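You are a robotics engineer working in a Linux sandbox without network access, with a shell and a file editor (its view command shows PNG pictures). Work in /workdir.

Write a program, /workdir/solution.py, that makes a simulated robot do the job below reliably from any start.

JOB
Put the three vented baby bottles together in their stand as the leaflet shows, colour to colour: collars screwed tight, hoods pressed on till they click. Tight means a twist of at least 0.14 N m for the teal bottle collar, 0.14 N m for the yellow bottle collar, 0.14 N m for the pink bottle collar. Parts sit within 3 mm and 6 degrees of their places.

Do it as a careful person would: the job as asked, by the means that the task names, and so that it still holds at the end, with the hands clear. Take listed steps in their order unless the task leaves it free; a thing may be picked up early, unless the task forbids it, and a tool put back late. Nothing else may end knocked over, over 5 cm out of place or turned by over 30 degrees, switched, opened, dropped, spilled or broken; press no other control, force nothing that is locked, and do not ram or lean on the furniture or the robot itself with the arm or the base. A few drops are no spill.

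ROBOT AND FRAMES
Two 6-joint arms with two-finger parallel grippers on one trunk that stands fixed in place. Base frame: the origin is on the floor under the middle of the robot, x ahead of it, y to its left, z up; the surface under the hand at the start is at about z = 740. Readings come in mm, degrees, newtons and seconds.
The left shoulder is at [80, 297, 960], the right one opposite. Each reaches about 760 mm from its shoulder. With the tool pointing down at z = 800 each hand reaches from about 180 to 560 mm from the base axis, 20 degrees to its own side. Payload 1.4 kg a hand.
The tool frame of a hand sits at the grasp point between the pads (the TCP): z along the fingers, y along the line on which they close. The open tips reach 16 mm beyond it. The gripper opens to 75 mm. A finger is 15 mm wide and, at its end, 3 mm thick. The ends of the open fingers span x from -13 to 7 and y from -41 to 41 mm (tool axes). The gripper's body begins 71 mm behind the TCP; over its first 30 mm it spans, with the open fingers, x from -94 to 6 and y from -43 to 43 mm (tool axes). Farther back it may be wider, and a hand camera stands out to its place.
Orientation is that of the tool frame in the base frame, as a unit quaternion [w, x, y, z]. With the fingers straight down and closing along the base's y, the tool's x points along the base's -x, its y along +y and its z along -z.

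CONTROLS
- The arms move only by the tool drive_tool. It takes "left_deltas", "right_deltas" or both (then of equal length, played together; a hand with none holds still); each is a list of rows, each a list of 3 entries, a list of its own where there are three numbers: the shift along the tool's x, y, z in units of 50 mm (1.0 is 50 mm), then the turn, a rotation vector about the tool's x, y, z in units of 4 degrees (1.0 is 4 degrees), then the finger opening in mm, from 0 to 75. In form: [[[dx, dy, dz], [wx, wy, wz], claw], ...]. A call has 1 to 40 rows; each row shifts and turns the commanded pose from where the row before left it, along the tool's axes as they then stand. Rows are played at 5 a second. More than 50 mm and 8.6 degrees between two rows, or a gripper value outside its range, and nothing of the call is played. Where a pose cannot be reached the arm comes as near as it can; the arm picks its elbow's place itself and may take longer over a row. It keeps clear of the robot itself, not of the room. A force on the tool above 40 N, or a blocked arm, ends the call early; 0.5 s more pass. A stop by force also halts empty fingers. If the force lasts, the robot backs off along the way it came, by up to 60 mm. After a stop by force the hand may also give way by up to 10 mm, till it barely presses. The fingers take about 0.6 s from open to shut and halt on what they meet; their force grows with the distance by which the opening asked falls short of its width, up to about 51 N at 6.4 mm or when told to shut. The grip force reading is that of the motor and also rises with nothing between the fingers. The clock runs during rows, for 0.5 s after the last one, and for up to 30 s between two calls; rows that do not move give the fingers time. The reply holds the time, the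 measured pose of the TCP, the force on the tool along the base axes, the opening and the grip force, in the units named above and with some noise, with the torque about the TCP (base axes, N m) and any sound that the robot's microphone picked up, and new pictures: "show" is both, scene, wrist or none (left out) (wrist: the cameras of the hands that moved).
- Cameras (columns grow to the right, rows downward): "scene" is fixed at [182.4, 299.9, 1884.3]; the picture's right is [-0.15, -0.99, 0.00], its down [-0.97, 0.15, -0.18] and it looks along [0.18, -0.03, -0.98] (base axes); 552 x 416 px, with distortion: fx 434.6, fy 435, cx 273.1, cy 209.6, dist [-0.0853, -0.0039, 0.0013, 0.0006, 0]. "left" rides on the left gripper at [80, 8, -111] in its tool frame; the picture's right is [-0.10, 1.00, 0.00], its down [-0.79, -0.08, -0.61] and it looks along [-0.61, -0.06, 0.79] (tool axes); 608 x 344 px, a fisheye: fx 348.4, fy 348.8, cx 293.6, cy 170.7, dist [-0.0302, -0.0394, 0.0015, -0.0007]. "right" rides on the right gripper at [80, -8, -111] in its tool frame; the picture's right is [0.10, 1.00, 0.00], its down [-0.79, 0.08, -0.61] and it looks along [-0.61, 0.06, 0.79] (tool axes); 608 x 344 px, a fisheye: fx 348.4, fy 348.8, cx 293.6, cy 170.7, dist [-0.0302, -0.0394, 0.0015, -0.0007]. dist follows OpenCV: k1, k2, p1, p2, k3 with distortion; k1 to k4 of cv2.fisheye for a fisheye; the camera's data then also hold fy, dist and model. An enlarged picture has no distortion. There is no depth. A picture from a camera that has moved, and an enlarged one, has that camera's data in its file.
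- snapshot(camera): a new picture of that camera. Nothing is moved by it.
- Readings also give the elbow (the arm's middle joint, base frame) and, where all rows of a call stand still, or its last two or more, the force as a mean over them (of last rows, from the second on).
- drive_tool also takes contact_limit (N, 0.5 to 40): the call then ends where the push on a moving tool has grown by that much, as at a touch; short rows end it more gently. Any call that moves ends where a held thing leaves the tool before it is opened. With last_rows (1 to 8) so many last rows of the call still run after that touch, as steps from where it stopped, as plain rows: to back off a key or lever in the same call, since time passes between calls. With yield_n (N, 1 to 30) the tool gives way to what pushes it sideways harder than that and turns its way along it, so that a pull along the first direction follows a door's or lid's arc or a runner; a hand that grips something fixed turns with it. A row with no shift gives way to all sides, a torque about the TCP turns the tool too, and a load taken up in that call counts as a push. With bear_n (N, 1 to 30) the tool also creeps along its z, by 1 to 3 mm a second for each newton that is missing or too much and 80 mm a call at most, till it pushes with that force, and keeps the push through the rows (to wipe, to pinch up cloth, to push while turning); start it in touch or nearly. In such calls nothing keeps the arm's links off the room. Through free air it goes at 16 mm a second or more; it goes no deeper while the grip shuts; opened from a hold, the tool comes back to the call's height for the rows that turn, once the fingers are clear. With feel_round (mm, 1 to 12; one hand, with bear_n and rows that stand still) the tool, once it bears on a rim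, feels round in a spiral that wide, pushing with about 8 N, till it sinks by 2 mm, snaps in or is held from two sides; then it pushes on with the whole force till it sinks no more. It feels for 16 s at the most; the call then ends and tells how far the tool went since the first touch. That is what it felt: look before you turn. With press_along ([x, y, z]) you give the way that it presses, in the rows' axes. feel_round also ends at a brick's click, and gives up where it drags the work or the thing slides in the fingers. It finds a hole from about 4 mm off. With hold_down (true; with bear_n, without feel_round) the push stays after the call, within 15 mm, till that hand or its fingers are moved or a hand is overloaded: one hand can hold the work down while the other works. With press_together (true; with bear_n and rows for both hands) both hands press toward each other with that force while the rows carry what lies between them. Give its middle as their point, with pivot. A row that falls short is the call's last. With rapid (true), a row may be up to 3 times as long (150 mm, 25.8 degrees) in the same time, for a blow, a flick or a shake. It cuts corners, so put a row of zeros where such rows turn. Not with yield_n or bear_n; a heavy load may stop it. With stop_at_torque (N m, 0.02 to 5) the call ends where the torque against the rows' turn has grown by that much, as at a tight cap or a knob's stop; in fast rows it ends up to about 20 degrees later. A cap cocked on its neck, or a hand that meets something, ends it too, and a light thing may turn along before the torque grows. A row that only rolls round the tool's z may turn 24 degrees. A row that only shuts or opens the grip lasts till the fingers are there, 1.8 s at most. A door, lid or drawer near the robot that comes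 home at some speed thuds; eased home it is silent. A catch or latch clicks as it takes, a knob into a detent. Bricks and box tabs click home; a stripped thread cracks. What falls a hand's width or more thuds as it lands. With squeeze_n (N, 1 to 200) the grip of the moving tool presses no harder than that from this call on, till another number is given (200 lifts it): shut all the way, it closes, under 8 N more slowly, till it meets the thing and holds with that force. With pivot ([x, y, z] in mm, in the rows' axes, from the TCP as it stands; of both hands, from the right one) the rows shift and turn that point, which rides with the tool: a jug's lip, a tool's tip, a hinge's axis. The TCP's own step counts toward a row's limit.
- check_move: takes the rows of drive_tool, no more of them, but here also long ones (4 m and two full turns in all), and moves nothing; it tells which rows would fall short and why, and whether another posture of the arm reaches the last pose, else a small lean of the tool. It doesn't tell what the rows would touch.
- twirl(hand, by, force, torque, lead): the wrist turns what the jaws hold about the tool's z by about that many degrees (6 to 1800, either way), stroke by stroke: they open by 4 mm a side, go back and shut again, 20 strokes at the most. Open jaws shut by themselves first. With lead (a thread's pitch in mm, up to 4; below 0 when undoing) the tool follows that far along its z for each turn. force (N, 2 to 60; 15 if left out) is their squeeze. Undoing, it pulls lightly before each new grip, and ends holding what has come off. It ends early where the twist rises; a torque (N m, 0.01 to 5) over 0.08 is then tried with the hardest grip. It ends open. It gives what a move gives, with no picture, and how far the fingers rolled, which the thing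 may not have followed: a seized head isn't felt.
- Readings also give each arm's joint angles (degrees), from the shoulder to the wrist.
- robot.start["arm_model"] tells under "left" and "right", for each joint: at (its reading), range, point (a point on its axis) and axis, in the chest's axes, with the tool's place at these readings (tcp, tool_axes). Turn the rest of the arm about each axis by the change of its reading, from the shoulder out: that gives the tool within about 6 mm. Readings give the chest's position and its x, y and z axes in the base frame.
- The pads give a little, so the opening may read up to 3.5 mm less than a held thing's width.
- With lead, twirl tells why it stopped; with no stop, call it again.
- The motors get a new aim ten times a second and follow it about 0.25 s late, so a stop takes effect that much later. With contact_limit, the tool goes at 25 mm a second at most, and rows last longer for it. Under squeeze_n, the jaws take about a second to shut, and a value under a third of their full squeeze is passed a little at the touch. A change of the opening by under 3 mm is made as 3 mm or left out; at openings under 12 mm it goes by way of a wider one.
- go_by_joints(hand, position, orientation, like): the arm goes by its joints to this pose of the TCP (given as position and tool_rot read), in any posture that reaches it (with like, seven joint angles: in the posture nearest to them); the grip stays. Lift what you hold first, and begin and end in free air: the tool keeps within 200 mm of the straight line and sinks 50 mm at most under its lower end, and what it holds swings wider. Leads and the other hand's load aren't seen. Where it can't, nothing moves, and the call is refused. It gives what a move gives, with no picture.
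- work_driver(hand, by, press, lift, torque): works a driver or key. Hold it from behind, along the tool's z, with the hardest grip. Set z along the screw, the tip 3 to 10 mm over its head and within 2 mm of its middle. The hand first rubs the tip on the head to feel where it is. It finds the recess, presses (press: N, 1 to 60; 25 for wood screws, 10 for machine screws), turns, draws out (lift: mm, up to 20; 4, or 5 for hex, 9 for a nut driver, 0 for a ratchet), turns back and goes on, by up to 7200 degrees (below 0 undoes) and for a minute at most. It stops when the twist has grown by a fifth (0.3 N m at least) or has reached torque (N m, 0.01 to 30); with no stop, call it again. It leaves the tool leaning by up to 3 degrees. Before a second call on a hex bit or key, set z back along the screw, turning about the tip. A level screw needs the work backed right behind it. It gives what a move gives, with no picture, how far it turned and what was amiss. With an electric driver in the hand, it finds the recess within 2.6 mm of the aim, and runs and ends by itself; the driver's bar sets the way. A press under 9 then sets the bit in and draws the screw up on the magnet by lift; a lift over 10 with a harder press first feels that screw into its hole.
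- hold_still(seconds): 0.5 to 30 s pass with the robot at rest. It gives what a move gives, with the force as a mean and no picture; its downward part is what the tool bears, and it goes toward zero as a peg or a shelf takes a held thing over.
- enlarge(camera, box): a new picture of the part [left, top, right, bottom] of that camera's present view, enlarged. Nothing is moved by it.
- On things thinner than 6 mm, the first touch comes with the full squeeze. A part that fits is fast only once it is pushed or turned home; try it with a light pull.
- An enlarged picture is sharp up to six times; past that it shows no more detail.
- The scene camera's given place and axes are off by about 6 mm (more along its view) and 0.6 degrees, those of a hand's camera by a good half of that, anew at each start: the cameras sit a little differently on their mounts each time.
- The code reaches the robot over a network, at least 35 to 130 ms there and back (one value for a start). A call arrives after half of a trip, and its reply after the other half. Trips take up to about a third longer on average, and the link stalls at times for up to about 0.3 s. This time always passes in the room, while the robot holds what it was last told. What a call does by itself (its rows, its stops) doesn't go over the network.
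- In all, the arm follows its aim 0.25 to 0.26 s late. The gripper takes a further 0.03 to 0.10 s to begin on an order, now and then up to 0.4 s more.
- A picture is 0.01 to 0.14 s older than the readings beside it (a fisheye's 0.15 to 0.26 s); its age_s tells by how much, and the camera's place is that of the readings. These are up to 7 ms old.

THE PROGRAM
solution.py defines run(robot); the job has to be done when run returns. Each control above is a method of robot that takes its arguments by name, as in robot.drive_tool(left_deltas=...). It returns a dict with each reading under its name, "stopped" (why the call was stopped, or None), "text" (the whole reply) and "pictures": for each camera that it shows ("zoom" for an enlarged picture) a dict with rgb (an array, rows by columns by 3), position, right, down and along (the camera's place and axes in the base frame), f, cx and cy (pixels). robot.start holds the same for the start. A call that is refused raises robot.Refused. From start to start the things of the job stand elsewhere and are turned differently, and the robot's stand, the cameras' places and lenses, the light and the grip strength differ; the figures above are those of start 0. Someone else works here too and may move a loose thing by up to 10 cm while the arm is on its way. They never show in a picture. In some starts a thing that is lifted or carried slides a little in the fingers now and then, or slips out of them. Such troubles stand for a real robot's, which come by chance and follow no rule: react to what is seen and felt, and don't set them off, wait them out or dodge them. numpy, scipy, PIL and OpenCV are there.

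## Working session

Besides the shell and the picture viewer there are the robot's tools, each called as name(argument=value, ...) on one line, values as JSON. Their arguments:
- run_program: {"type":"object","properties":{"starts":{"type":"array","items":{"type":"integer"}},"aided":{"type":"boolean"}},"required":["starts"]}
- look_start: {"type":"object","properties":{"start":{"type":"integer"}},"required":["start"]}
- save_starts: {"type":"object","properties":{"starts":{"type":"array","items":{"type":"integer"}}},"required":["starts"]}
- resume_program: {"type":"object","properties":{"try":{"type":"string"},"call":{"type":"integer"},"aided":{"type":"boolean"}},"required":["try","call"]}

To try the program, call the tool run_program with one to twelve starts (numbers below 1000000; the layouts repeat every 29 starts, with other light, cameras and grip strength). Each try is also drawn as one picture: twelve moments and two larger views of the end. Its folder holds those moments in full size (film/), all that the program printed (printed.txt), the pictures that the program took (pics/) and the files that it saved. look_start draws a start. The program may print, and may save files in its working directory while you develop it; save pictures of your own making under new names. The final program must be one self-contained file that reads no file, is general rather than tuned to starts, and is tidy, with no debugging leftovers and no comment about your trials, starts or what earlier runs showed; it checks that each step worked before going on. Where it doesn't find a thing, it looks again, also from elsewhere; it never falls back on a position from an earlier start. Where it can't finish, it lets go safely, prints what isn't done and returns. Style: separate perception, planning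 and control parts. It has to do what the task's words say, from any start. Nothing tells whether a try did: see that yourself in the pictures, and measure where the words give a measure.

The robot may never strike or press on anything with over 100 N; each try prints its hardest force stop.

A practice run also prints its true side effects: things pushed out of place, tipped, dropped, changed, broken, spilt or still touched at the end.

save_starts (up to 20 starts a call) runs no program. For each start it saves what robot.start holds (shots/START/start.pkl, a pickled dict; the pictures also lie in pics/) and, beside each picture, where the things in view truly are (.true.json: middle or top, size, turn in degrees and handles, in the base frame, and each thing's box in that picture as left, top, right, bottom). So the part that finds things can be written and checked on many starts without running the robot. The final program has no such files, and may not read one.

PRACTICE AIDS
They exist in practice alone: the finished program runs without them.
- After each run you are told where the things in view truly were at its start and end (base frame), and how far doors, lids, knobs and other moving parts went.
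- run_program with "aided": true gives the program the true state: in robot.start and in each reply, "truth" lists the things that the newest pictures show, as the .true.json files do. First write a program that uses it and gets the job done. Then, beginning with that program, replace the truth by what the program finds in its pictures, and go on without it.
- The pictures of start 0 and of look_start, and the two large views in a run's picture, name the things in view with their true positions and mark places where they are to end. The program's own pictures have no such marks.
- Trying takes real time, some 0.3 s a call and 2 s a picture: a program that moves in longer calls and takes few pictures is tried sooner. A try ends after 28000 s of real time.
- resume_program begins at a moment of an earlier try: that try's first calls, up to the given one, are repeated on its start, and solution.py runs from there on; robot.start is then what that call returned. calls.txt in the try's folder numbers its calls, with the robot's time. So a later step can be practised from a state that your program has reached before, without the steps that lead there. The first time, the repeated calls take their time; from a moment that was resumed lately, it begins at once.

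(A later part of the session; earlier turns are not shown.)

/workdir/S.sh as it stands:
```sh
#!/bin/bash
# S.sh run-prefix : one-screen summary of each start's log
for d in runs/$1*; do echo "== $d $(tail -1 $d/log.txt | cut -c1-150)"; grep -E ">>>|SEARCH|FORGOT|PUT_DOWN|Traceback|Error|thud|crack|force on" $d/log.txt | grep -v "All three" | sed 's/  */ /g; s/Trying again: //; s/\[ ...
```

run_program(starts=[5,6,10,11,7,8,9,12], aided=true)

```text
start 5: the program ran to its end; ended at 1577 s after 724 calls; force stops 0; side effects: none; picture: runs/040_start5/film.png
truly, at the start (base frame, mm): bottle stand middle [479.0, 170.0, 756.0], turned 78.0 degrees; teal vented bottle middle [700.0, 421.0, 794.0], turned -168.0 degrees; vent tube middle [500.0, 525.0, 798.0], turned 37.0 degrees; latex teat middle [669.0, -212.0, 760.0], turned -78.0 degrees; yellow vented bottle middle [268.0, 161.0, 794.0], turned 127.0 degrees; vent tube middle [317.0, 496.0, 783.0], turned 6.0 degrees; latex teat middle [530.0, -214.0, 760.0], turned -71.0 degrees; pink vented bottle middle [399.0, 440.0, 794.0], turned -96.0 degrees; vent tube middle [418.0, 541.0, 783.0], turned 8.0 degrees; latex teat middle [615.0, -103.0, 760.0], turned -75.0 degrees; teal bottle collar middle [386.0, -24.0, 750.0], turned -153.0 degrees; teal teat hood middle [268.0, -187.0, 762.0], turned 16.0 degrees; yellow bottle collar middle [255.0, 70.0, 750.0], turned -39.0 degrees; yellow teat hood middle [487.0, -87.0, 762.0], turned -68.0 degrees; pink bottle collar middle [346.0, -303.0, 750.0], turned 124.0 degrees; pink teat hood middle [353.0, 115.0, 762.0], turned -180.0 degrees
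truly, at the end (base frame, mm): bottle stand middle [478.0, 170.0, 756.0], turned 78.0 degrees; teal vented bottle middle [461.0, 91.0, 802.0], turned 149.0 degrees; vent tube middle [462.0, 90.0, 827.0], turned -82.0 degrees; latex teat middle [495.0, 248.0, 878.0], turned -58.0 degrees; yellow vented bottle middle [478.0, 170.0, 802.0], turned 46.0 degrees; vent tube middle [478.0, 171.0, 827.0], turned -120.0 degrees; latex teat middle [478.0, 171.0, 878.0], turned -115.0 degrees; pink vented bottle middle [494.0, 247.0, 802.0], turned 172.0 degrees; vent tube middle [495.0, 248.0, 827.0], turned -99.0 degrees; latex teat middle [462.0, 90.0, 878.0], turned -141.0 degrees; teal bottle collar middle [461.0, 91.0, 855.0], turned -54.0 degrees; teal teat hood middle [461.0, 91.0, 881.0], turned 34.0 degrees; yellow bottle collar middle [478.0, 170.0, 855.0], turned 149.0 degrees; yellow teat hood middle [478.0, 170.0, 881.0], turned -26.0 degrees; pink bottle collar middle [494.0, 247.0, 855.0], turned -58.0 degrees; pink teat hood middle [494.0, 247.0, 881.0], turned -161.0 degrees
Trying again: the vent is not where it was.
All three bottles are put together.

start 6: the program ran to its end; ended at 1315 s after 573 calls; force stops 0; side effects: none; picture: runs/040_start6/film.png
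truly, at the start (base frame, mm): bottle stand middle [334.0, 43.0, 756.0], turned -96.0 degrees; teal vented bottle middle [318.0, 252.0, 794.0], turned 128.0 degrees; vent tube middle [557.0, 259.0, 783.0], turned -14.0 degrees; latex teat middle [318.0, -253.0, 760.0], turned -5.0 degrees; yellow vented bottle middle [332.0, 352.0, 794.0], turned 96.0 degrees; vent tube middle [375.0, 474.0, 783.0], turned -129.0 degrees; latex teat middle [525.0, -222.0, 760.0], turned 70.0 degrees; pink vented bottle middle [460.0, 233.0, 794.0], turned -101.0 degrees; vent tube middle [618.0, 408.0, 783.0], turned -70.0 degrees; latex teat middle [748.0, -180.0, 760.0], turned -108.0 degrees; teal bottle collar middle [526.0, -84.0, 750.0], turned -22.0 degrees; teal teat hood middle [296.0, -189.0, 762.0], turned -95.0 degrees; yellow bottle collar middle [647.0, -135.0, 750.0], turned 162.0 degrees; yellow teat hood middle [472.0, 37.0, 762.0], turned 179.0 degrees; pink bottle collar middle [425.0, -164.0, 750.0], turned 173.0 degrees; pink teat hood middle [431.0, -292.0, 762.0], turned 166.0 degrees
truly, at the end (base frame, mm): bottle stand middle [334.0, 43.0, 756.0], turned -96.0 degrees; teal vented bottle middle [342.0, 122.0, 802.0], turned 74.0 degrees; vent tube middle [335.0, 42.0, 827.0], turned -53.0 degrees; latex teat middle [318.0, -253.0, 760.0], turned -5.0 degrees; yellow vented bottle middle [334.0, 43.0, 802.0], turned 23.0 degrees; vent tube middle [342.0, 121.0, 827.0], turned 171.0 degrees; latex teat middle [525.0, -222.0, 760.0], turned 70.0 degrees; pink vented bottle middle [324.0, -37.0, 802.0], turned -158.0 degrees; vent tube middle [325.0, -37.0, 827.0], turned -136.0 degrees; latex teat middle [748.0, -180.0, 760.0], turned -108.0 degrees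; teal bottle collar middle [526.0, -84.0, 750.0], turned -22.0 degrees; teal teat hood middle [296.0, -189.0, 762.0], turned -95.0 degrees; yellow bottle collar middle [647.0, -135.0, 750.0], turned 162.0 degrees; yellow teat hood middle [472.0, 37.0, 762.0], turned 179.0 degrees; pink bottle collar middle [425.0, -164.0, 750.0], turned 173.0 degrees; pink teat hood middle [431.0, -292.0, 762.0], turned 166.0 degrees
Trying again: the vent is not where it was.
Trying again: the vent is not where it was.
Trying again: the vent is not where it was.
Trying again: the vent is not where it was.
Trying again: the vent is not where it was.
Trying again: the vent is not where it was.
Trying again: the vent is not where it was.
Trying again: the vent is not where it was.
Trying again: the vent is not where it was.
Trying again: the vent is not where it was.
Trying again: the vent is not to be seen in front of the hand.
Trying again: the vent is not where it was.
Trying again: the vent is not where it was.
Trying again: the vent is not where it was.
Trying again: the vent is not where it was.
Trying again: the vent is not where it was.
Trying again: the vent is not where it was.
Trying again: the vent is not where it was.
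Trying again: the vent is not where it was.
Trying again: the vent is not to be seen in front of the hand.
Trying again: the vent is not where it was.
Trying again: the vent is not where it was.
Trying again: the vent is not where it was.
Trying again: the vent is not where it was.
Trying again: the vent is not where it was.
Not done: teal teat, yellow teat, pink teat, teal collar, yellow collar, pink collar, teal hood, yellow hood, pink hood.

start 10: the program ran to its end; ended at 1772 s after 830 calls; force stops 0; side effects: none; picture: runs/040_start10/film.png
truly, at the start (base frame, mm): bottle stand middle [484.0, 90.0, 756.0], turned -90.0 degrees; teal vented bottle middle [432.0, 384.0, 794.0], turned 23.0 degrees; vent tube middle [607.0, 292.0, 783.0], turned -138.0 degrees; latex teat middle [315.0, -150.0, 760.0], turned 62.0 degrees; yellow vented bottle middle [298.0, 325.0, 794.0], turned 60.0 degrees; vent tube middle [611.0, 144.0, 783.0], turned 145.0 degrees; latex teat middle [314.0, -349.0, 760.0], turned -173.0 degrees; pink vented bottle middle [472.0, 280.0, 794.0], turned 69.0 degrees; vent tube middle [562.0, 416.0, 755.0], turned -101.0 degrees; latex teat middle [366.0, 66.0, 760.0], turned 2.0 degrees; teal bottle collar middle [372.0, -262.0, 750.0], turned 11.0 degrees; teal teat hood middle [524.0, -278.0, 762.0], turned 165.0 degrees; yellow bottle collar middle [335.0, 180.0, 750.0], turned 84.0 degrees; yellow teat hood middle [609.0, -51.0, 762.0], turned 101.0 degrees; pink bottle collar middle [388.0, -66.0, 750.0], turned -172.0 degrees; pink teat hood middle [702.0, -247.0, 762.0], turned 89.0 degrees
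truly, at the end (base frame, mm): bottle stand middle [484.0, 89.0, 756.0], turned -90.0 degrees; teal vented bottle middle [483.0, 169.0, 802.0], turned -58.0 degrees; vent tube middle [484.0, 169.0, 827.0], turned -148.0 degrees; latex teat middle [483.0, 9.0, 878.0], turned 17.0 degrees; yellow vented bottle middle [483.0, 89.0, 802.0], turned -55.0 degrees; vent tube middle [483.0, 9.0, 827.0], turned 74.0 degrees; latex teat middle [483.0, 89.0, 878.0], turned -141.0 degrees; pink vented bottle middle [483.0, 9.0, 802.0], turned -41.0 degrees; vent tube middle [483.0, 88.0, 827.0], turned -169.0 degrees; latex teat middle [484.0, 170.0, 878.0], turned -35.0 degrees; teal bottle collar middle [483.0, 169.0, 855.0], turned 162.0 degrees; teal teat hood middle [483.0, 169.0, 881.0], turned -140.0 degrees; yellow bottle collar middle [483.0, 89.0, 855.0], turned -163.0 degrees; yellow teat hood middle [483.0, 89.0, 881.0], turned 126.0 degrees; pink bottle collar middle [483.0, 9.0, 855.0], turned -48.0 degrees; pink teat hood middle [483.0, 9.0, 881.0], turned 143.0 degrees
Trying again: the vent is not where it was.
Trying again: the vent is not where it was.
Trying again: no vent is to be seen.
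Trying again: the vent doesn't sit right.
All three bottles are put together.

start 11: the program ran to its end; ended at 1698 s after 809 calls; force stops 0; side effects: none; picture: runs/040_start11/film.png
truly, at the start (base frame, mm): bottle stand middle [588.0, 97.0, 756.0], turned -84.0 degrees; teal vented bottle middle [480.0, 252.0, 794.0], turned -156.0 degrees; vent tube middle [515.0, 578.0, 799.0], turned -36.0 degrees; latex teat middle [426.0, 144.0, 760.0], turned 38.0 degrees; yellow vented bottle middle [370.0, 342.0, 794.0], turned -139.0 degrees; vent tube middle [589.0, 380.0, 783.0], turned 153.0 degrees; latex teat middle [330.0, 36.0, 760.0], turned -86.0 degrees; pink vented bottle middle [353.0, 440.0, 794.0], turned 91.0 degrees; vent tube middle [649.0, 476.0, 783.0], turned -46.0 degrees; latex teat middle [531.0, -114.0, 760.0], turned 89.0 degrees; teal bottle collar middle [373.0, -75.0, 750.0], turned 67.0 degrees; teal teat hood middle [605.0, -279.0, 762.0], turned 49.0 degrees; yellow bottle collar middle [340.0, 114.0, 750.0], turned 80.0 degrees; yellow teat hood middle [614.0, -150.0, 762.0], turned 119.0 degrees; pink bottle collar middle [367.0, -223.0, 750.0], turned -114.0 degrees; pink teat hood middle [513.0, -240.0, 762.0], turned -176.0 degrees
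truly, at the end (base frame, mm): bottle stand middle [587.0, 97.0, 756.0], turned -83.0 degrees; teal vented bottle middle [577.0, 176.0, 802.0], turned 161.0 degrees; vent tube middle [577.0, 177.0, 827.0], turned -91.0 degrees; yellow vented bottle middle [587.0, 98.0, 802.0], turned 105.0 degrees; vent tube middle [587.0, 98.0, 827.0], turned 59.0 degrees; latex teat middle [577.0, 177.0, 878.0], turned -77.0 degrees; pink vented bottle middle [596.0, 18.0, 802.0], turned 38.0 degrees; vent tube middle [596.0, 17.0, 827.0], turned -144.0 degrees; teal bottle collar middle [577.0, 176.0, 855.0], turned -78.0 degrees; teal teat hood middle [577.0, 176.0, 881.0], turned 114.0 degrees; yellow bottle collar middle [587.0, 98.0, 855.0], turned -138.0 degrees; yellow teat hood middle [587.0, 98.0, 881.0], turned 153.0 degrees; pink bottle collar middle [596.0, 18.0, 854.0], turned 69.0 degrees; pink teat hood middle [596.0, 18.0, 881.0], turned -152.0 degrees
Trying again: the teal collar is not to be seen in front of the hand.
All three bottles are put together.

start 7: the program ran to its end; ended at 1415 s after 672 calls; force stops 0; side effects: none; picture: runs/040_start7/film.png
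truly, at the start (base frame, mm): bottle stand middle [459.0, 205.0, 756.0], turned 96.0 degrees; teal vented bottle middle [640.0, 547.0, 794.0], turned 164.0 degrees; vent tube middle [413.0, 560.0, 783.0], turned 178.0 degrees; latex teat middle [344.0, -47.0, 760.0], turned 3.0 degrees; yellow vented bottle middle [281.0, 353.0, 794.0], turned -107.0 degrees; vent tube middle [562.0, 387.0, 783.0], turned -41.0 degrees; latex teat middle [565.0, 33.0, 760.0], turned 116.0 degrees; pink vented bottle middle [273.0, 564.0, 794.0], turned 169.0 degrees; vent tube middle [590.0, 305.0, 783.0], turned -161.0 degrees; latex teat middle [254.0, -125.0, 760.0], turned 116.0 degrees; teal bottle collar middle [346.0, -179.0, 750.0], turned 101.0 degrees; teal teat hood middle [290.0, 125.0, 762.0], turned 138.0 degrees; yellow bottle collar middle [334.0, 20.0, 750.0], turned 179.0 degrees; yellow teat hood middle [471.0, -68.0, 762.0], turned -55.0 degrees; pink bottle collar middle [598.0, -132.0, 750.0], turned -149.0 degrees; pink teat hood middle [437.0, -203.0, 762.0], turned 107.0 degrees
truly, at the end (base frame, mm): bottle stand middle [458.0, 205.0, 756.0], turned 96.0 degrees; teal vented bottle middle [468.0, 125.0, 802.0], turned 69.0 degrees; vent tube middle [450.0, 286.0, 827.0], turned 116.0 degrees; yellow vented bottle middle [459.0, 206.0, 802.0], turned -151.0 degrees; vent tube middle [469.0, 125.0, 827.0], turned -131.0 degrees; pink vented bottle middle [449.0, 285.0, 802.0], turned 111.0 degrees; vent tube middle [459.0, 206.0, 827.0], turned 119.0 degrees; teal bottle collar middle [468.0, 125.0, 855.0], turned -120.0 degrees; teal teat hood middle [468.0, 125.0, 881.0], turned 151.0 degrees; yellow bottle collar middle [459.0, 206.0, 855.0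], turned -75.0 degrees; yellow teat hood middle [459.0, 206.0, 881.0], turned -31.0 degrees; pink bottle collar middle [449.0, 285.0, 855.0], turned 14.0 degrees; pink teat hood middle [449.0, 285.0, 881.0], turned 162.0 degrees; vent drying holder middle [455.0, 484.0, 781.0], turned -93.0 degrees
All three bottles are put together.

start 8: the program ran to its end; ended at 1375 s after 642 calls; force stops 0; side effects: none; picture: runs/040_start8/film.png
truly, at the start (base frame, mm): bottle stand middle [380.0, 82.0, 756.0], turned -135.0 degrees; teal vented bottle middle [309.0, 255.0, 794.0], turned 156.0 degrees; vent tube middle [497.0, 463.0, 783.0], turned -175.0 degrees; latex teat middle [602.0, -24.0, 760.0], turned 178.0 degrees; yellow vented bottle middle [616.0, 281.0, 794.0], turned 0.0 degrees; vent tube middle [457.0, 548.0, 783.0], turned 83.0 degrees; latex teat middle [452.0, -114.0, 760.0], turned -105.0 degrees; pink vented bottle middle [406.0, 318.0, 794.0], turned 163.0 degrees; vent tube middle [636.0, 481.0, 783.0], turned -3.0 degrees; latex teat middle [385.0, -146.0, 760.0], turned -1.0 degrees; teal bottle collar middle [524.0, 262.0, 750.0], turned 58.0 degrees; teal teat hood middle [586.0, 63.0, 762.0], turned -77.0 degrees; yellow bottle collar middle [302.0, -218.0, 750.0], turned 111.0 degrees; yellow teat hood middle [428.0, -323.0, 762.0], turned 50.0 degrees; pink bottle collar middle [611.0, -98.0, 750.0], turned -63.0 degrees; pink teat hood middle [509.0, -227.0, 762.0], turned 150.0 degrees
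truly, at the end (base frame, mm): bottle stand middle [380.0, 82.0, 756.0], turned -135.0 degrees; teal vented bottle middle [436.0, 139.0, 802.0], turned 104.0 degrees; vent tube middle [380.0, 83.0, 827.0], turned 94.0 degrees; latex teat middle [324.0, 24.0, 878.0], turned 130.0 degrees; yellow vented bottle middle [380.0, 82.0, 802.0], turned -74.0 degrees; vent tube middle [436.0, 139.0, 827.0], turned -24.0 degrees; latex teat middle [380.0, 83.0, 878.0], turned -157.0 degrees; pink vented bottle middle [324.0, 24.0, 802.0], turned 4.0 degrees; vent tube middle [324.0, 24.0, 827.0], turned -127.0 degrees; teal bottle collar middle [436.0, 139.0, 855.0], turned -175.0 degrees; teal teat hood middle [436.0, 139.0, 881.0], turned -77.0 degrees; yellow bottle collar middle [380.0, 82.0, 855.0], turned -125.0 degrees; yellow teat hood middle [380.0, 82.0, 881.0], turned 98.0 degrees; pink bottle collar middle [324.0, 24.0, 855.0], turned 85.0 degrees; pink teat hood middle [324.0, 24.0, 881.0], turned -167.0 degrees
All three bottles are put together.

start 9: the program ran to its end; ended at 1584 s after 750 calls; force stops 0; side effects: none; picture: runs/040_start9/film.png
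truly, at the start (base frame, mm): bottle stand middle [501.0, 110.0, 756.0], turned 2.0 degrees; teal vented bottle middle [603.0, 248.0, 794.0], turned -51.0 degrees; vent tube middle [637.0, 492.0, 783.0], turned 80.0 degrees; latex teat middle [320.0, 235.0, 760.0], turned 70.0 degrees; yellow vented bottle middle [433.0, 387.0, 794.0], turned -87.0 degrees; vent tube middle [458.0, 232.0, 783.0], turned 154.0 degrees; latex teat middle [281.0, -98.0, 760.0], turned -175.0 degrees; pink vented bottle middle [333.0, 518.0, 794.0], turned -56.0 degrees; vent tube middle [657.0, 425.0, 783.0], turned -140.0 degrees; latex teat middle [329.0, 106.0, 760.0], turned -141.0 degrees; teal bottle collar middle [471.0, -150.0, 750.0], turned 124.0 degrees; teal teat hood middle [582.0, -13.0, 762.0], turned -7.0 degrees; yellow bottle collar middle [375.0, -296.0, 750.0], turned -40.0 degrees; yellow teat hood middle [537.0, -302.0, 762.0], turned 146.0 degrees; pink bottle collar middle [383.0, -88.0, 750.0], turned 77.0 degrees; pink teat hood middle [585.0, -190.0, 762.0], turned -144.0 degrees
truly, at the end (base frame, mm): bottle stand middle [501.0, 110.0, 756.0], turned 2.0 degrees; teal vented bottle middle [421.0, 107.0, 802.0], turned -112.0 degrees; vent tube middle [502.0, 110.0, 827.0], turned -18.0 degrees; yellow vented bottle middle [502.0, 109.0, 802.0], turned -154.0 degrees; vent tube middle [582.0, 114.0, 827.0], turned 89.0 degrees; latex teat middle [582.0, 114.0, 878.0], turned 162.0 degrees; pink vented bottle middle [582.0, 113.0, 802.0], turned -164.0 degrees; vent tube middle [422.0, 108.0, 827.0], turned 112.0 degrees; teal bottle collar middle [421.0, 107.0, 855.0], turned -77.0 degrees; teal teat hood middle [421.0, 107.0, 881.0], turned 16.0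 degrees; yellow bottle collar middle [502.0, 109.0, 855.0], turned 166.0 degrees; yellow teat hood middle [502.0, 109.0, 881.0], turned 175.0 degrees; pink bottle collar middle [582.0, 113.0, 855.0], turned -109.0 degrees; pink teat hood middle [582.0, 113.0, 881.0], turned -95.0 degrees
Trying again: the yellow collar is not to be seen in front of the hand.
All three bottles are put together.

start 12: the program ran to its end; ended at 1452 s after 690 calls; force stops 0; side effects: none; picture: runs/040_start12/film.png
truly, at the start (base frame, mm): bottle stand middle [360.0, 34.0, 756.0], turned -177.0 degrees; teal vented bottle middle [344.0, 199.0, 794.0], turned -146.0 degrees; vent tube middle [347.0, 519.0, 783.0], turned 118.0 degrees; latex teat middle [351.0, -292.0, 760.0], turned -161.0 degrees; yellow vented bottle middle [394.0, 435.0, 794.0], turned -116.0 degrees; vent tube middle [529.0, 510.0, 783.0], turned -34.0 degrees; latex teat middle [515.0, -285.0, 760.0], turned 100.0 degrees; pink vented bottle middle [558.0, 250.0, 794.0], turned 53.0 degrees; vent tube middle [362.0, 296.0, 783.0], turned -21.0 degrees; latex teat middle [367.0, -158.0, 760.0], turned 140.0 degrees; teal bottle collar middle [576.0, 123.0, 750.0], turned -27.0 degrees; teal teat hood middle [547.0, -17.0, 762.0], turned -110.0 degrees; yellow bottle collar middle [464.0, 197.0, 750.0], turned 102.0 degrees; yellow teat hood middle [479.0, -133.0, 762.0], turned 89.0 degrees; pink bottle collar middle [385.0, -75.0, 750.0], turned -97.0 degrees; pink teat hood middle [231.0, -192.0, 762.0], turned -9.0 degrees
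truly, at the end (base frame, mm): bottle stand middle [360.0, 34.0, 756.0], turned -176.0 degrees; teal vented bottle middle [440.0, 38.0, 802.0], turned 149.0 degrees; vent tube middle [440.0, 39.0, 827.0], turned -8.0 degrees; latex teat middle [279.0, 29.0, 878.0], turned -169.0 degrees; yellow vented bottle middle [361.0, 34.0, 802.0], turned 167.0 degrees; vent tube middle [279.0, 29.0, 827.0], turned -136.0 degrees; latex teat middle [361.0, 35.0, 878.0], turned 65.0 degrees; pink vented bottle middle [280.0, 29.0, 802.0], turned -44.0 degrees; vent tube middle [361.0, 35.0, 827.0], turned -124.0 degrees; latex teat middle [440.0, 39.0, 878.0], turned 93.0 degrees; teal bottle collar middle [440.0, 38.0, 855.0], turned 88.0 degrees; teal teat hood middle [440.0, 38.0, 881.0], turned -121.0 degrees; yellow bottle collar middle [361.0, 34.0, 855.0], turned -144.0 degrees; yellow teat hood middle [361.0, 34.0, 881.0], turned 95.0 degrees; pink bottle collar middle [280.0, 29.0, 854.0], turned 33.0 degrees; pink teat hood middle [280.0, 29.0, 881.0], turned 99.0 degrees
Trying again: the teal well is not where it was.
All three bottles are put together.
```

```bash
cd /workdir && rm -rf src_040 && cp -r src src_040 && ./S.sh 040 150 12
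```

```text
== runs/040_start10 #830 1772s  >>> All three bottles are put together.
#28 75s SEARCH [vent]
#180 378s PUT_DOWN left vent@[290. 82.5 743.8] ax[-0. -56. 11.9]
#191 404s FORGOT vent@[290.7 83.3 743.8] ax[-0. -56. 11.9] in inspect merit 3.0
#191 404s >>> the vent is not where it was.
#194 409s SEARCH [vent]
#231 513s FORGOT vent@[289.7 79.5 748.4] ax[-11.5 -55.8 5.9] in inspect merit 0.7
#231 513s >>> the vent is not where it was.
#234 518s >>> no vent is to be seen.
#236 520s SEARCH [vent]
#249 557s FORGOT vent@[290.4 82.1 748.1] ax[-11.2 -55.8 6.5] in discover merit 0.7
#322 712s >>> the vent doesn't sit right.
== runs/040_start11 #809 1698s  >>> All three bottles are put together.
#547 1149s FORGOT teal collar@[377.6 -77.6 739.9] in review merit 23.7
#547 1149s >>> the teal collar is not to be seen in front of the hand.
#550 1154s SEARCH [teal collar]
#712 1498s PUT_DOWN right yellow hood@[430. 0. 740.]
#767 1614s PUT_DOWN right teal hood@[430. 0. 740.]
== runs/040_start12 #690 1452s  >>> All three bottles are put together.
#344 718s FORGOT pink collar@[385.2 -76.7 740.1] in review merit 58.8
#347 723s SEARCH [pink collar]
#576 1244s FORGOT teal well@[439.8 37. 739.4] in inspect merit 95.0
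#576 1244s FORGOT yellow well@[360.8 32.6 739.7] in inspect merit 76.0
#576 1244s FORGOT pink well@[280.9 27.6 740. ] in inspect merit 46.0
#576 1244s >>> the teal well is not where it was.
#578 1249s SEARCH [teal well, yellow well, pink well]
== runs/040_start5 #724 1577s  >>> All three bottles are put together.
#170 366s FORGOT vent@[503.8 526.2 753.7] ax[-2.5 2.6 57.2] in inspect merit 11.9
#170 366s >>> the vent is not where it was.
#173 371s SEARCH [vent]
#273 576s PUT_DOWN right teat@[290. 0. 740.]
== runs/040_start6 #573 1315s  >>> Not done: teal teat, yellow teat, pink teat, teal collar, yellow collar, pink collar, teal hood, yellow hood, pink hood.
#175 350s FORGOT vent@[613. 416.5 740.1] in inspect merit 15.8
#175 350s >>> the vent is not where it was.
#178 356s SEARCH [vent]
#182 366s FORGOT vent@[623.7 413.5 740.2] in discover merit 0.7
#188 384s FORGOT vent@[614. 419.2 739.9] in inspect merit 1.8
#188 384s >>> the vent is not where it was.
#191 389s SEARCH [vent]
#195 399s FORGOT vent@[608.5 418.7 739.7] in discover merit 0.8
#201 417s FORGOT vent@[613.9 419.2 739.8] in inspect merit 1.8
#201 417s >>> the vent is not where it was.
#204 422s SEARCH [vent]
#208 432s FORGOT vent@[608.5 419.5 739.7] in discover merit 0.8
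== runs/040_start7 #672 1415s  >>> All three bottles are put together.
== runs/040_start8 #642 1375s  >>> All three bottles are put together.
== runs/040_start9 #750 1584s  >>> All three bottles are put together.
#410 844s FORGOT yellow collar@[377.1 -301.5 740.2] in review merit 31.9
#410 844s >>> the yellow collar is not to be seen in front of the hand.
#413 849s SEARCH [yellow collar]
#714 1511s PUT_DOWN right pink hood@[370. -100. 740.]
```

```bash
cd /workdir && grep SURVEY runs/040_start*/log.txt | cut -c1-260; grep -nE "PICK|>>>|FORGOT|note|SEARCH|locate" runs/040_start6/log.txt | sed 's/  */ /g' | cut -c1-150 | head -60
```

```text
runs/040_start10/log.txt:#28 75s  SURVEY [(teat, 2), (yellow collar, 0)] missing [vent] slabs [array([588., 411., 822.]), array([779.4,  56.6, 870. ])] shift [array([12.4,  5.2, -3. ]), array([12.1,  4.2, -1.1])]
runs/040_start11/log.txt:#30 75s  SURVEY [] missing [] slabs [array([525., 480., 822.]), array([773.7,  42.3, 870. ])] shift [array([10.8, -5.7, -0.3]), array([13.1, -0.4,  1.2])]
runs/040_start12/log.txt:#30 72s  SURVEY [] missing [] slabs [array([588., 411., 822.]), array([716.7,  71.7, 870. ])] shift [array([16.2, -1.8, -1.2]), array([ 7.5, -2. , -2.4])]
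runs/040_start5/log.txt:#30 76s  SURVEY [] missing [] slabs [array([507., 423., 822.]), array([653.9, 156.1, 870. ])] shift [array([ 0.4,  2.8, -2.8]), array([-1.8,  3.4, -2.3])]
runs/040_start6/log.txt:#30 73s  SURVEY [] missing [] slabs [array([516., 429., 822.]), array([718.9, 150.5, 870. ])] shift [array([24.2,  4.9, -4.8]), array([-2.6,  4.8, -1.9])]
runs/040_start7/log.txt:#30 74s  SURVEY [] missing [] slabs [array([456., 486., 822.]), array([737.7, 198.3, 870. ])] shift [array([ 8.4, -3.4, -1.1]), array([15. ,  2.3, -0.9])]
runs/040_start8/log.txt:#28 73s  SURVEY [(yellow well, 0)] missing [] slabs [array([552., 432., 822.]), array([775.9, 170.5, 870. ])] shift [array([-7.6, -4.7, -3.1]), array([-2.4,  5.6, -2.9])]
runs/040_start9/log.txt:#30 76s  SURVEY [(yellow well, 0)] missing [] slabs [array([573., 411., 822.]), array([777.,  75., 870.])] shift [array([16.5,  2.9, -2.1]), array([ 2.8, -2.6,  1. ])]
3:#30 73s PICK Move(0 left teal bottle@[315.8 257.3 739.9] lean8 )
13:#54 121s locate teal well q0.81 n31 d [ 2.6 -3.8 -0.2] 
17:#54 121s PICK Move(0 left yellow bottle@[328.5 357.3 740. ] lean8 )
30:#78 165s PICK Move(0 left pink bottle@[457.9 240. 739.8] lean8 )
43:#104 213s PICK Move(0 left vent@[370.7 480.4 740.1] lean15 )
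55:#130 265s locate teal bottle q0.63 n110 d [ 0.2 -0.2 0.9] 
59:#130 265s PICK Move(0 left vent@[553.5 266.6 740. ] lean15 )
60:#135 273s locate vent q0.75 n108 d [ 2.7 -1.1 0.7] 
83:#166 333s locate yellow bottle q0.47 n160 d [-6.1 6. -0.2] 
91:#171 341s PICK Move(0 left vent@[613. 416.2 740.1] lean28 )
92:#175 350s FORGOT vent@[613. 416.5 740.1] in inspect merit 15.8
93:#175 350s >>> Trying again: the vent is not where it was.
96:#178 356s SEARCH [vent]
97:#180 359s note vent@[624.2 413.5 740.2] (0.7227842807769775,)
99:#182 366s FORGOT vent@[623.7 413.5 740.2] in discover merit 0.7
100:#182 366s note vent@[614.8 416.7 740. ] (0.8208959698677063,)
103:#184 375s PICK Move(0 left vent@[614.8 418.3 739.9] lean28 )
104:#188 384s FORGOT vent@[614. 419.2 739.9] in inspect merit 1.8
105:#188 384s >>> Trying again: the vent is not where it was.
108:#191 389s SEARCH [vent]
109:#193 392s note vent@[607.9 418.7 739.7] (0.7825488448143005,)
111:#195 399s FORGOT vent@[608.5 418.7 739.7] in discover merit 0.8
112:#195 399s note vent@[614.9 417.8 739.9] (0.8382941484451294,)
115:#197 407s PICK Move(0 left vent@[615. 418.1 739.9] lean28 )
116:#201 417s FORGOT vent@[613.9 419.2 739.8] in inspect merit 1.8
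117:#201 417s >>> Trying again: the vent is not where it was.
120:#204 422s SEARCH [vent]
121:#206 425s note vent@[608.2 419.6 739.7] (0.7771967649459839,)
123:#208 432s FORGOT vent@[608.5 419.5 739.7] in discover merit 0.8
124:#208 432s note vent@[614.1 419.1 740. ] (0.7931775450706482,)
127:#210 440s PICK Move(0 left vent@[614.4 419. 739.9] lean28 )
128:#214 449s FORGOT vent@[613.7 419.6 739.9] in inspect merit 1.8
129:#214 449s >>> Trying again: the vent is not where it was.
132:#217 454s SEARCH [vent]
133:#219 458s note vent@[608. 419.7 739.8] (0.7982903718948364,)
135:#221 464s FORGOT vent@[608.1 419.7 739.8] in discover merit 0.8
136:#221 464s note vent@[614.6 420. 740. ] (0.8088346719741821,)
139:#223 473s PICK Move(0 left vent@[614.4 419.1 740. ] lean28 )
140:#227 482s FORGOT vent@[613.5 420. 740. ] in inspect merit 1.8
141:#227 482s >>> Trying again: the vent is not where it was.
144:#230 487s SEARCH [vent]
145:#232 490s note vent@[607.9 420. 739.9] (0.7909091114997864,)
147:#234 497s FORGOT vent@[607.9 420. 739.9] in discover merit 0.8
148:#234 497s note vent@[614.2 420.2 740. ] (0.799384593963623,)
151:#236 505s PICK Move(0 left vent@[614.4 419.6 740. ] lean28 )
152:#240 514s FORGOT vent@[613.5 420.4 740. ] in inspect merit 1.8
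153:#240 514s >>> Trying again: the vent is not where it was.
156:#243 519s SEARCH [vent]
157:#245 523s note vent@[608.1 420.4 739.9] (0.7422662377357483,)
159:#247 530s FORGOT vent@[608.3 420.4 739.9] in discover merit 0.7
160:#247 530s note vent@[613.8 420.8 739.9] (0.8091450929641724,)
163:#249 538s PICK Move(0 left vent@[613.9 420. 739.9] lean28 )
164:#253 547s FORGOT vent@[613.1 420.8 739.9] in inspect merit 1.8
165:#253 547s >>> Trying again: the vent is not where it was.
168:#256 552s SEARCH [vent]
169:#258 556s note vent@[607.8 420.7 739.9] (0.79415363073349,)
171:#260 562s FORGOT vent@[607.9 420.7 739.9] in discover merit 0.8
172:#260 562s note vent@[612.7 420.7 739.9] (0.7775164842605591,)
175:#262 571s PICK Move(0 left vent@[613.5 420.5 739.9] lean28 )
176:#266 580s FORGOT vent@[612.7 421.2 739.9] in inspect merit 1.8
```

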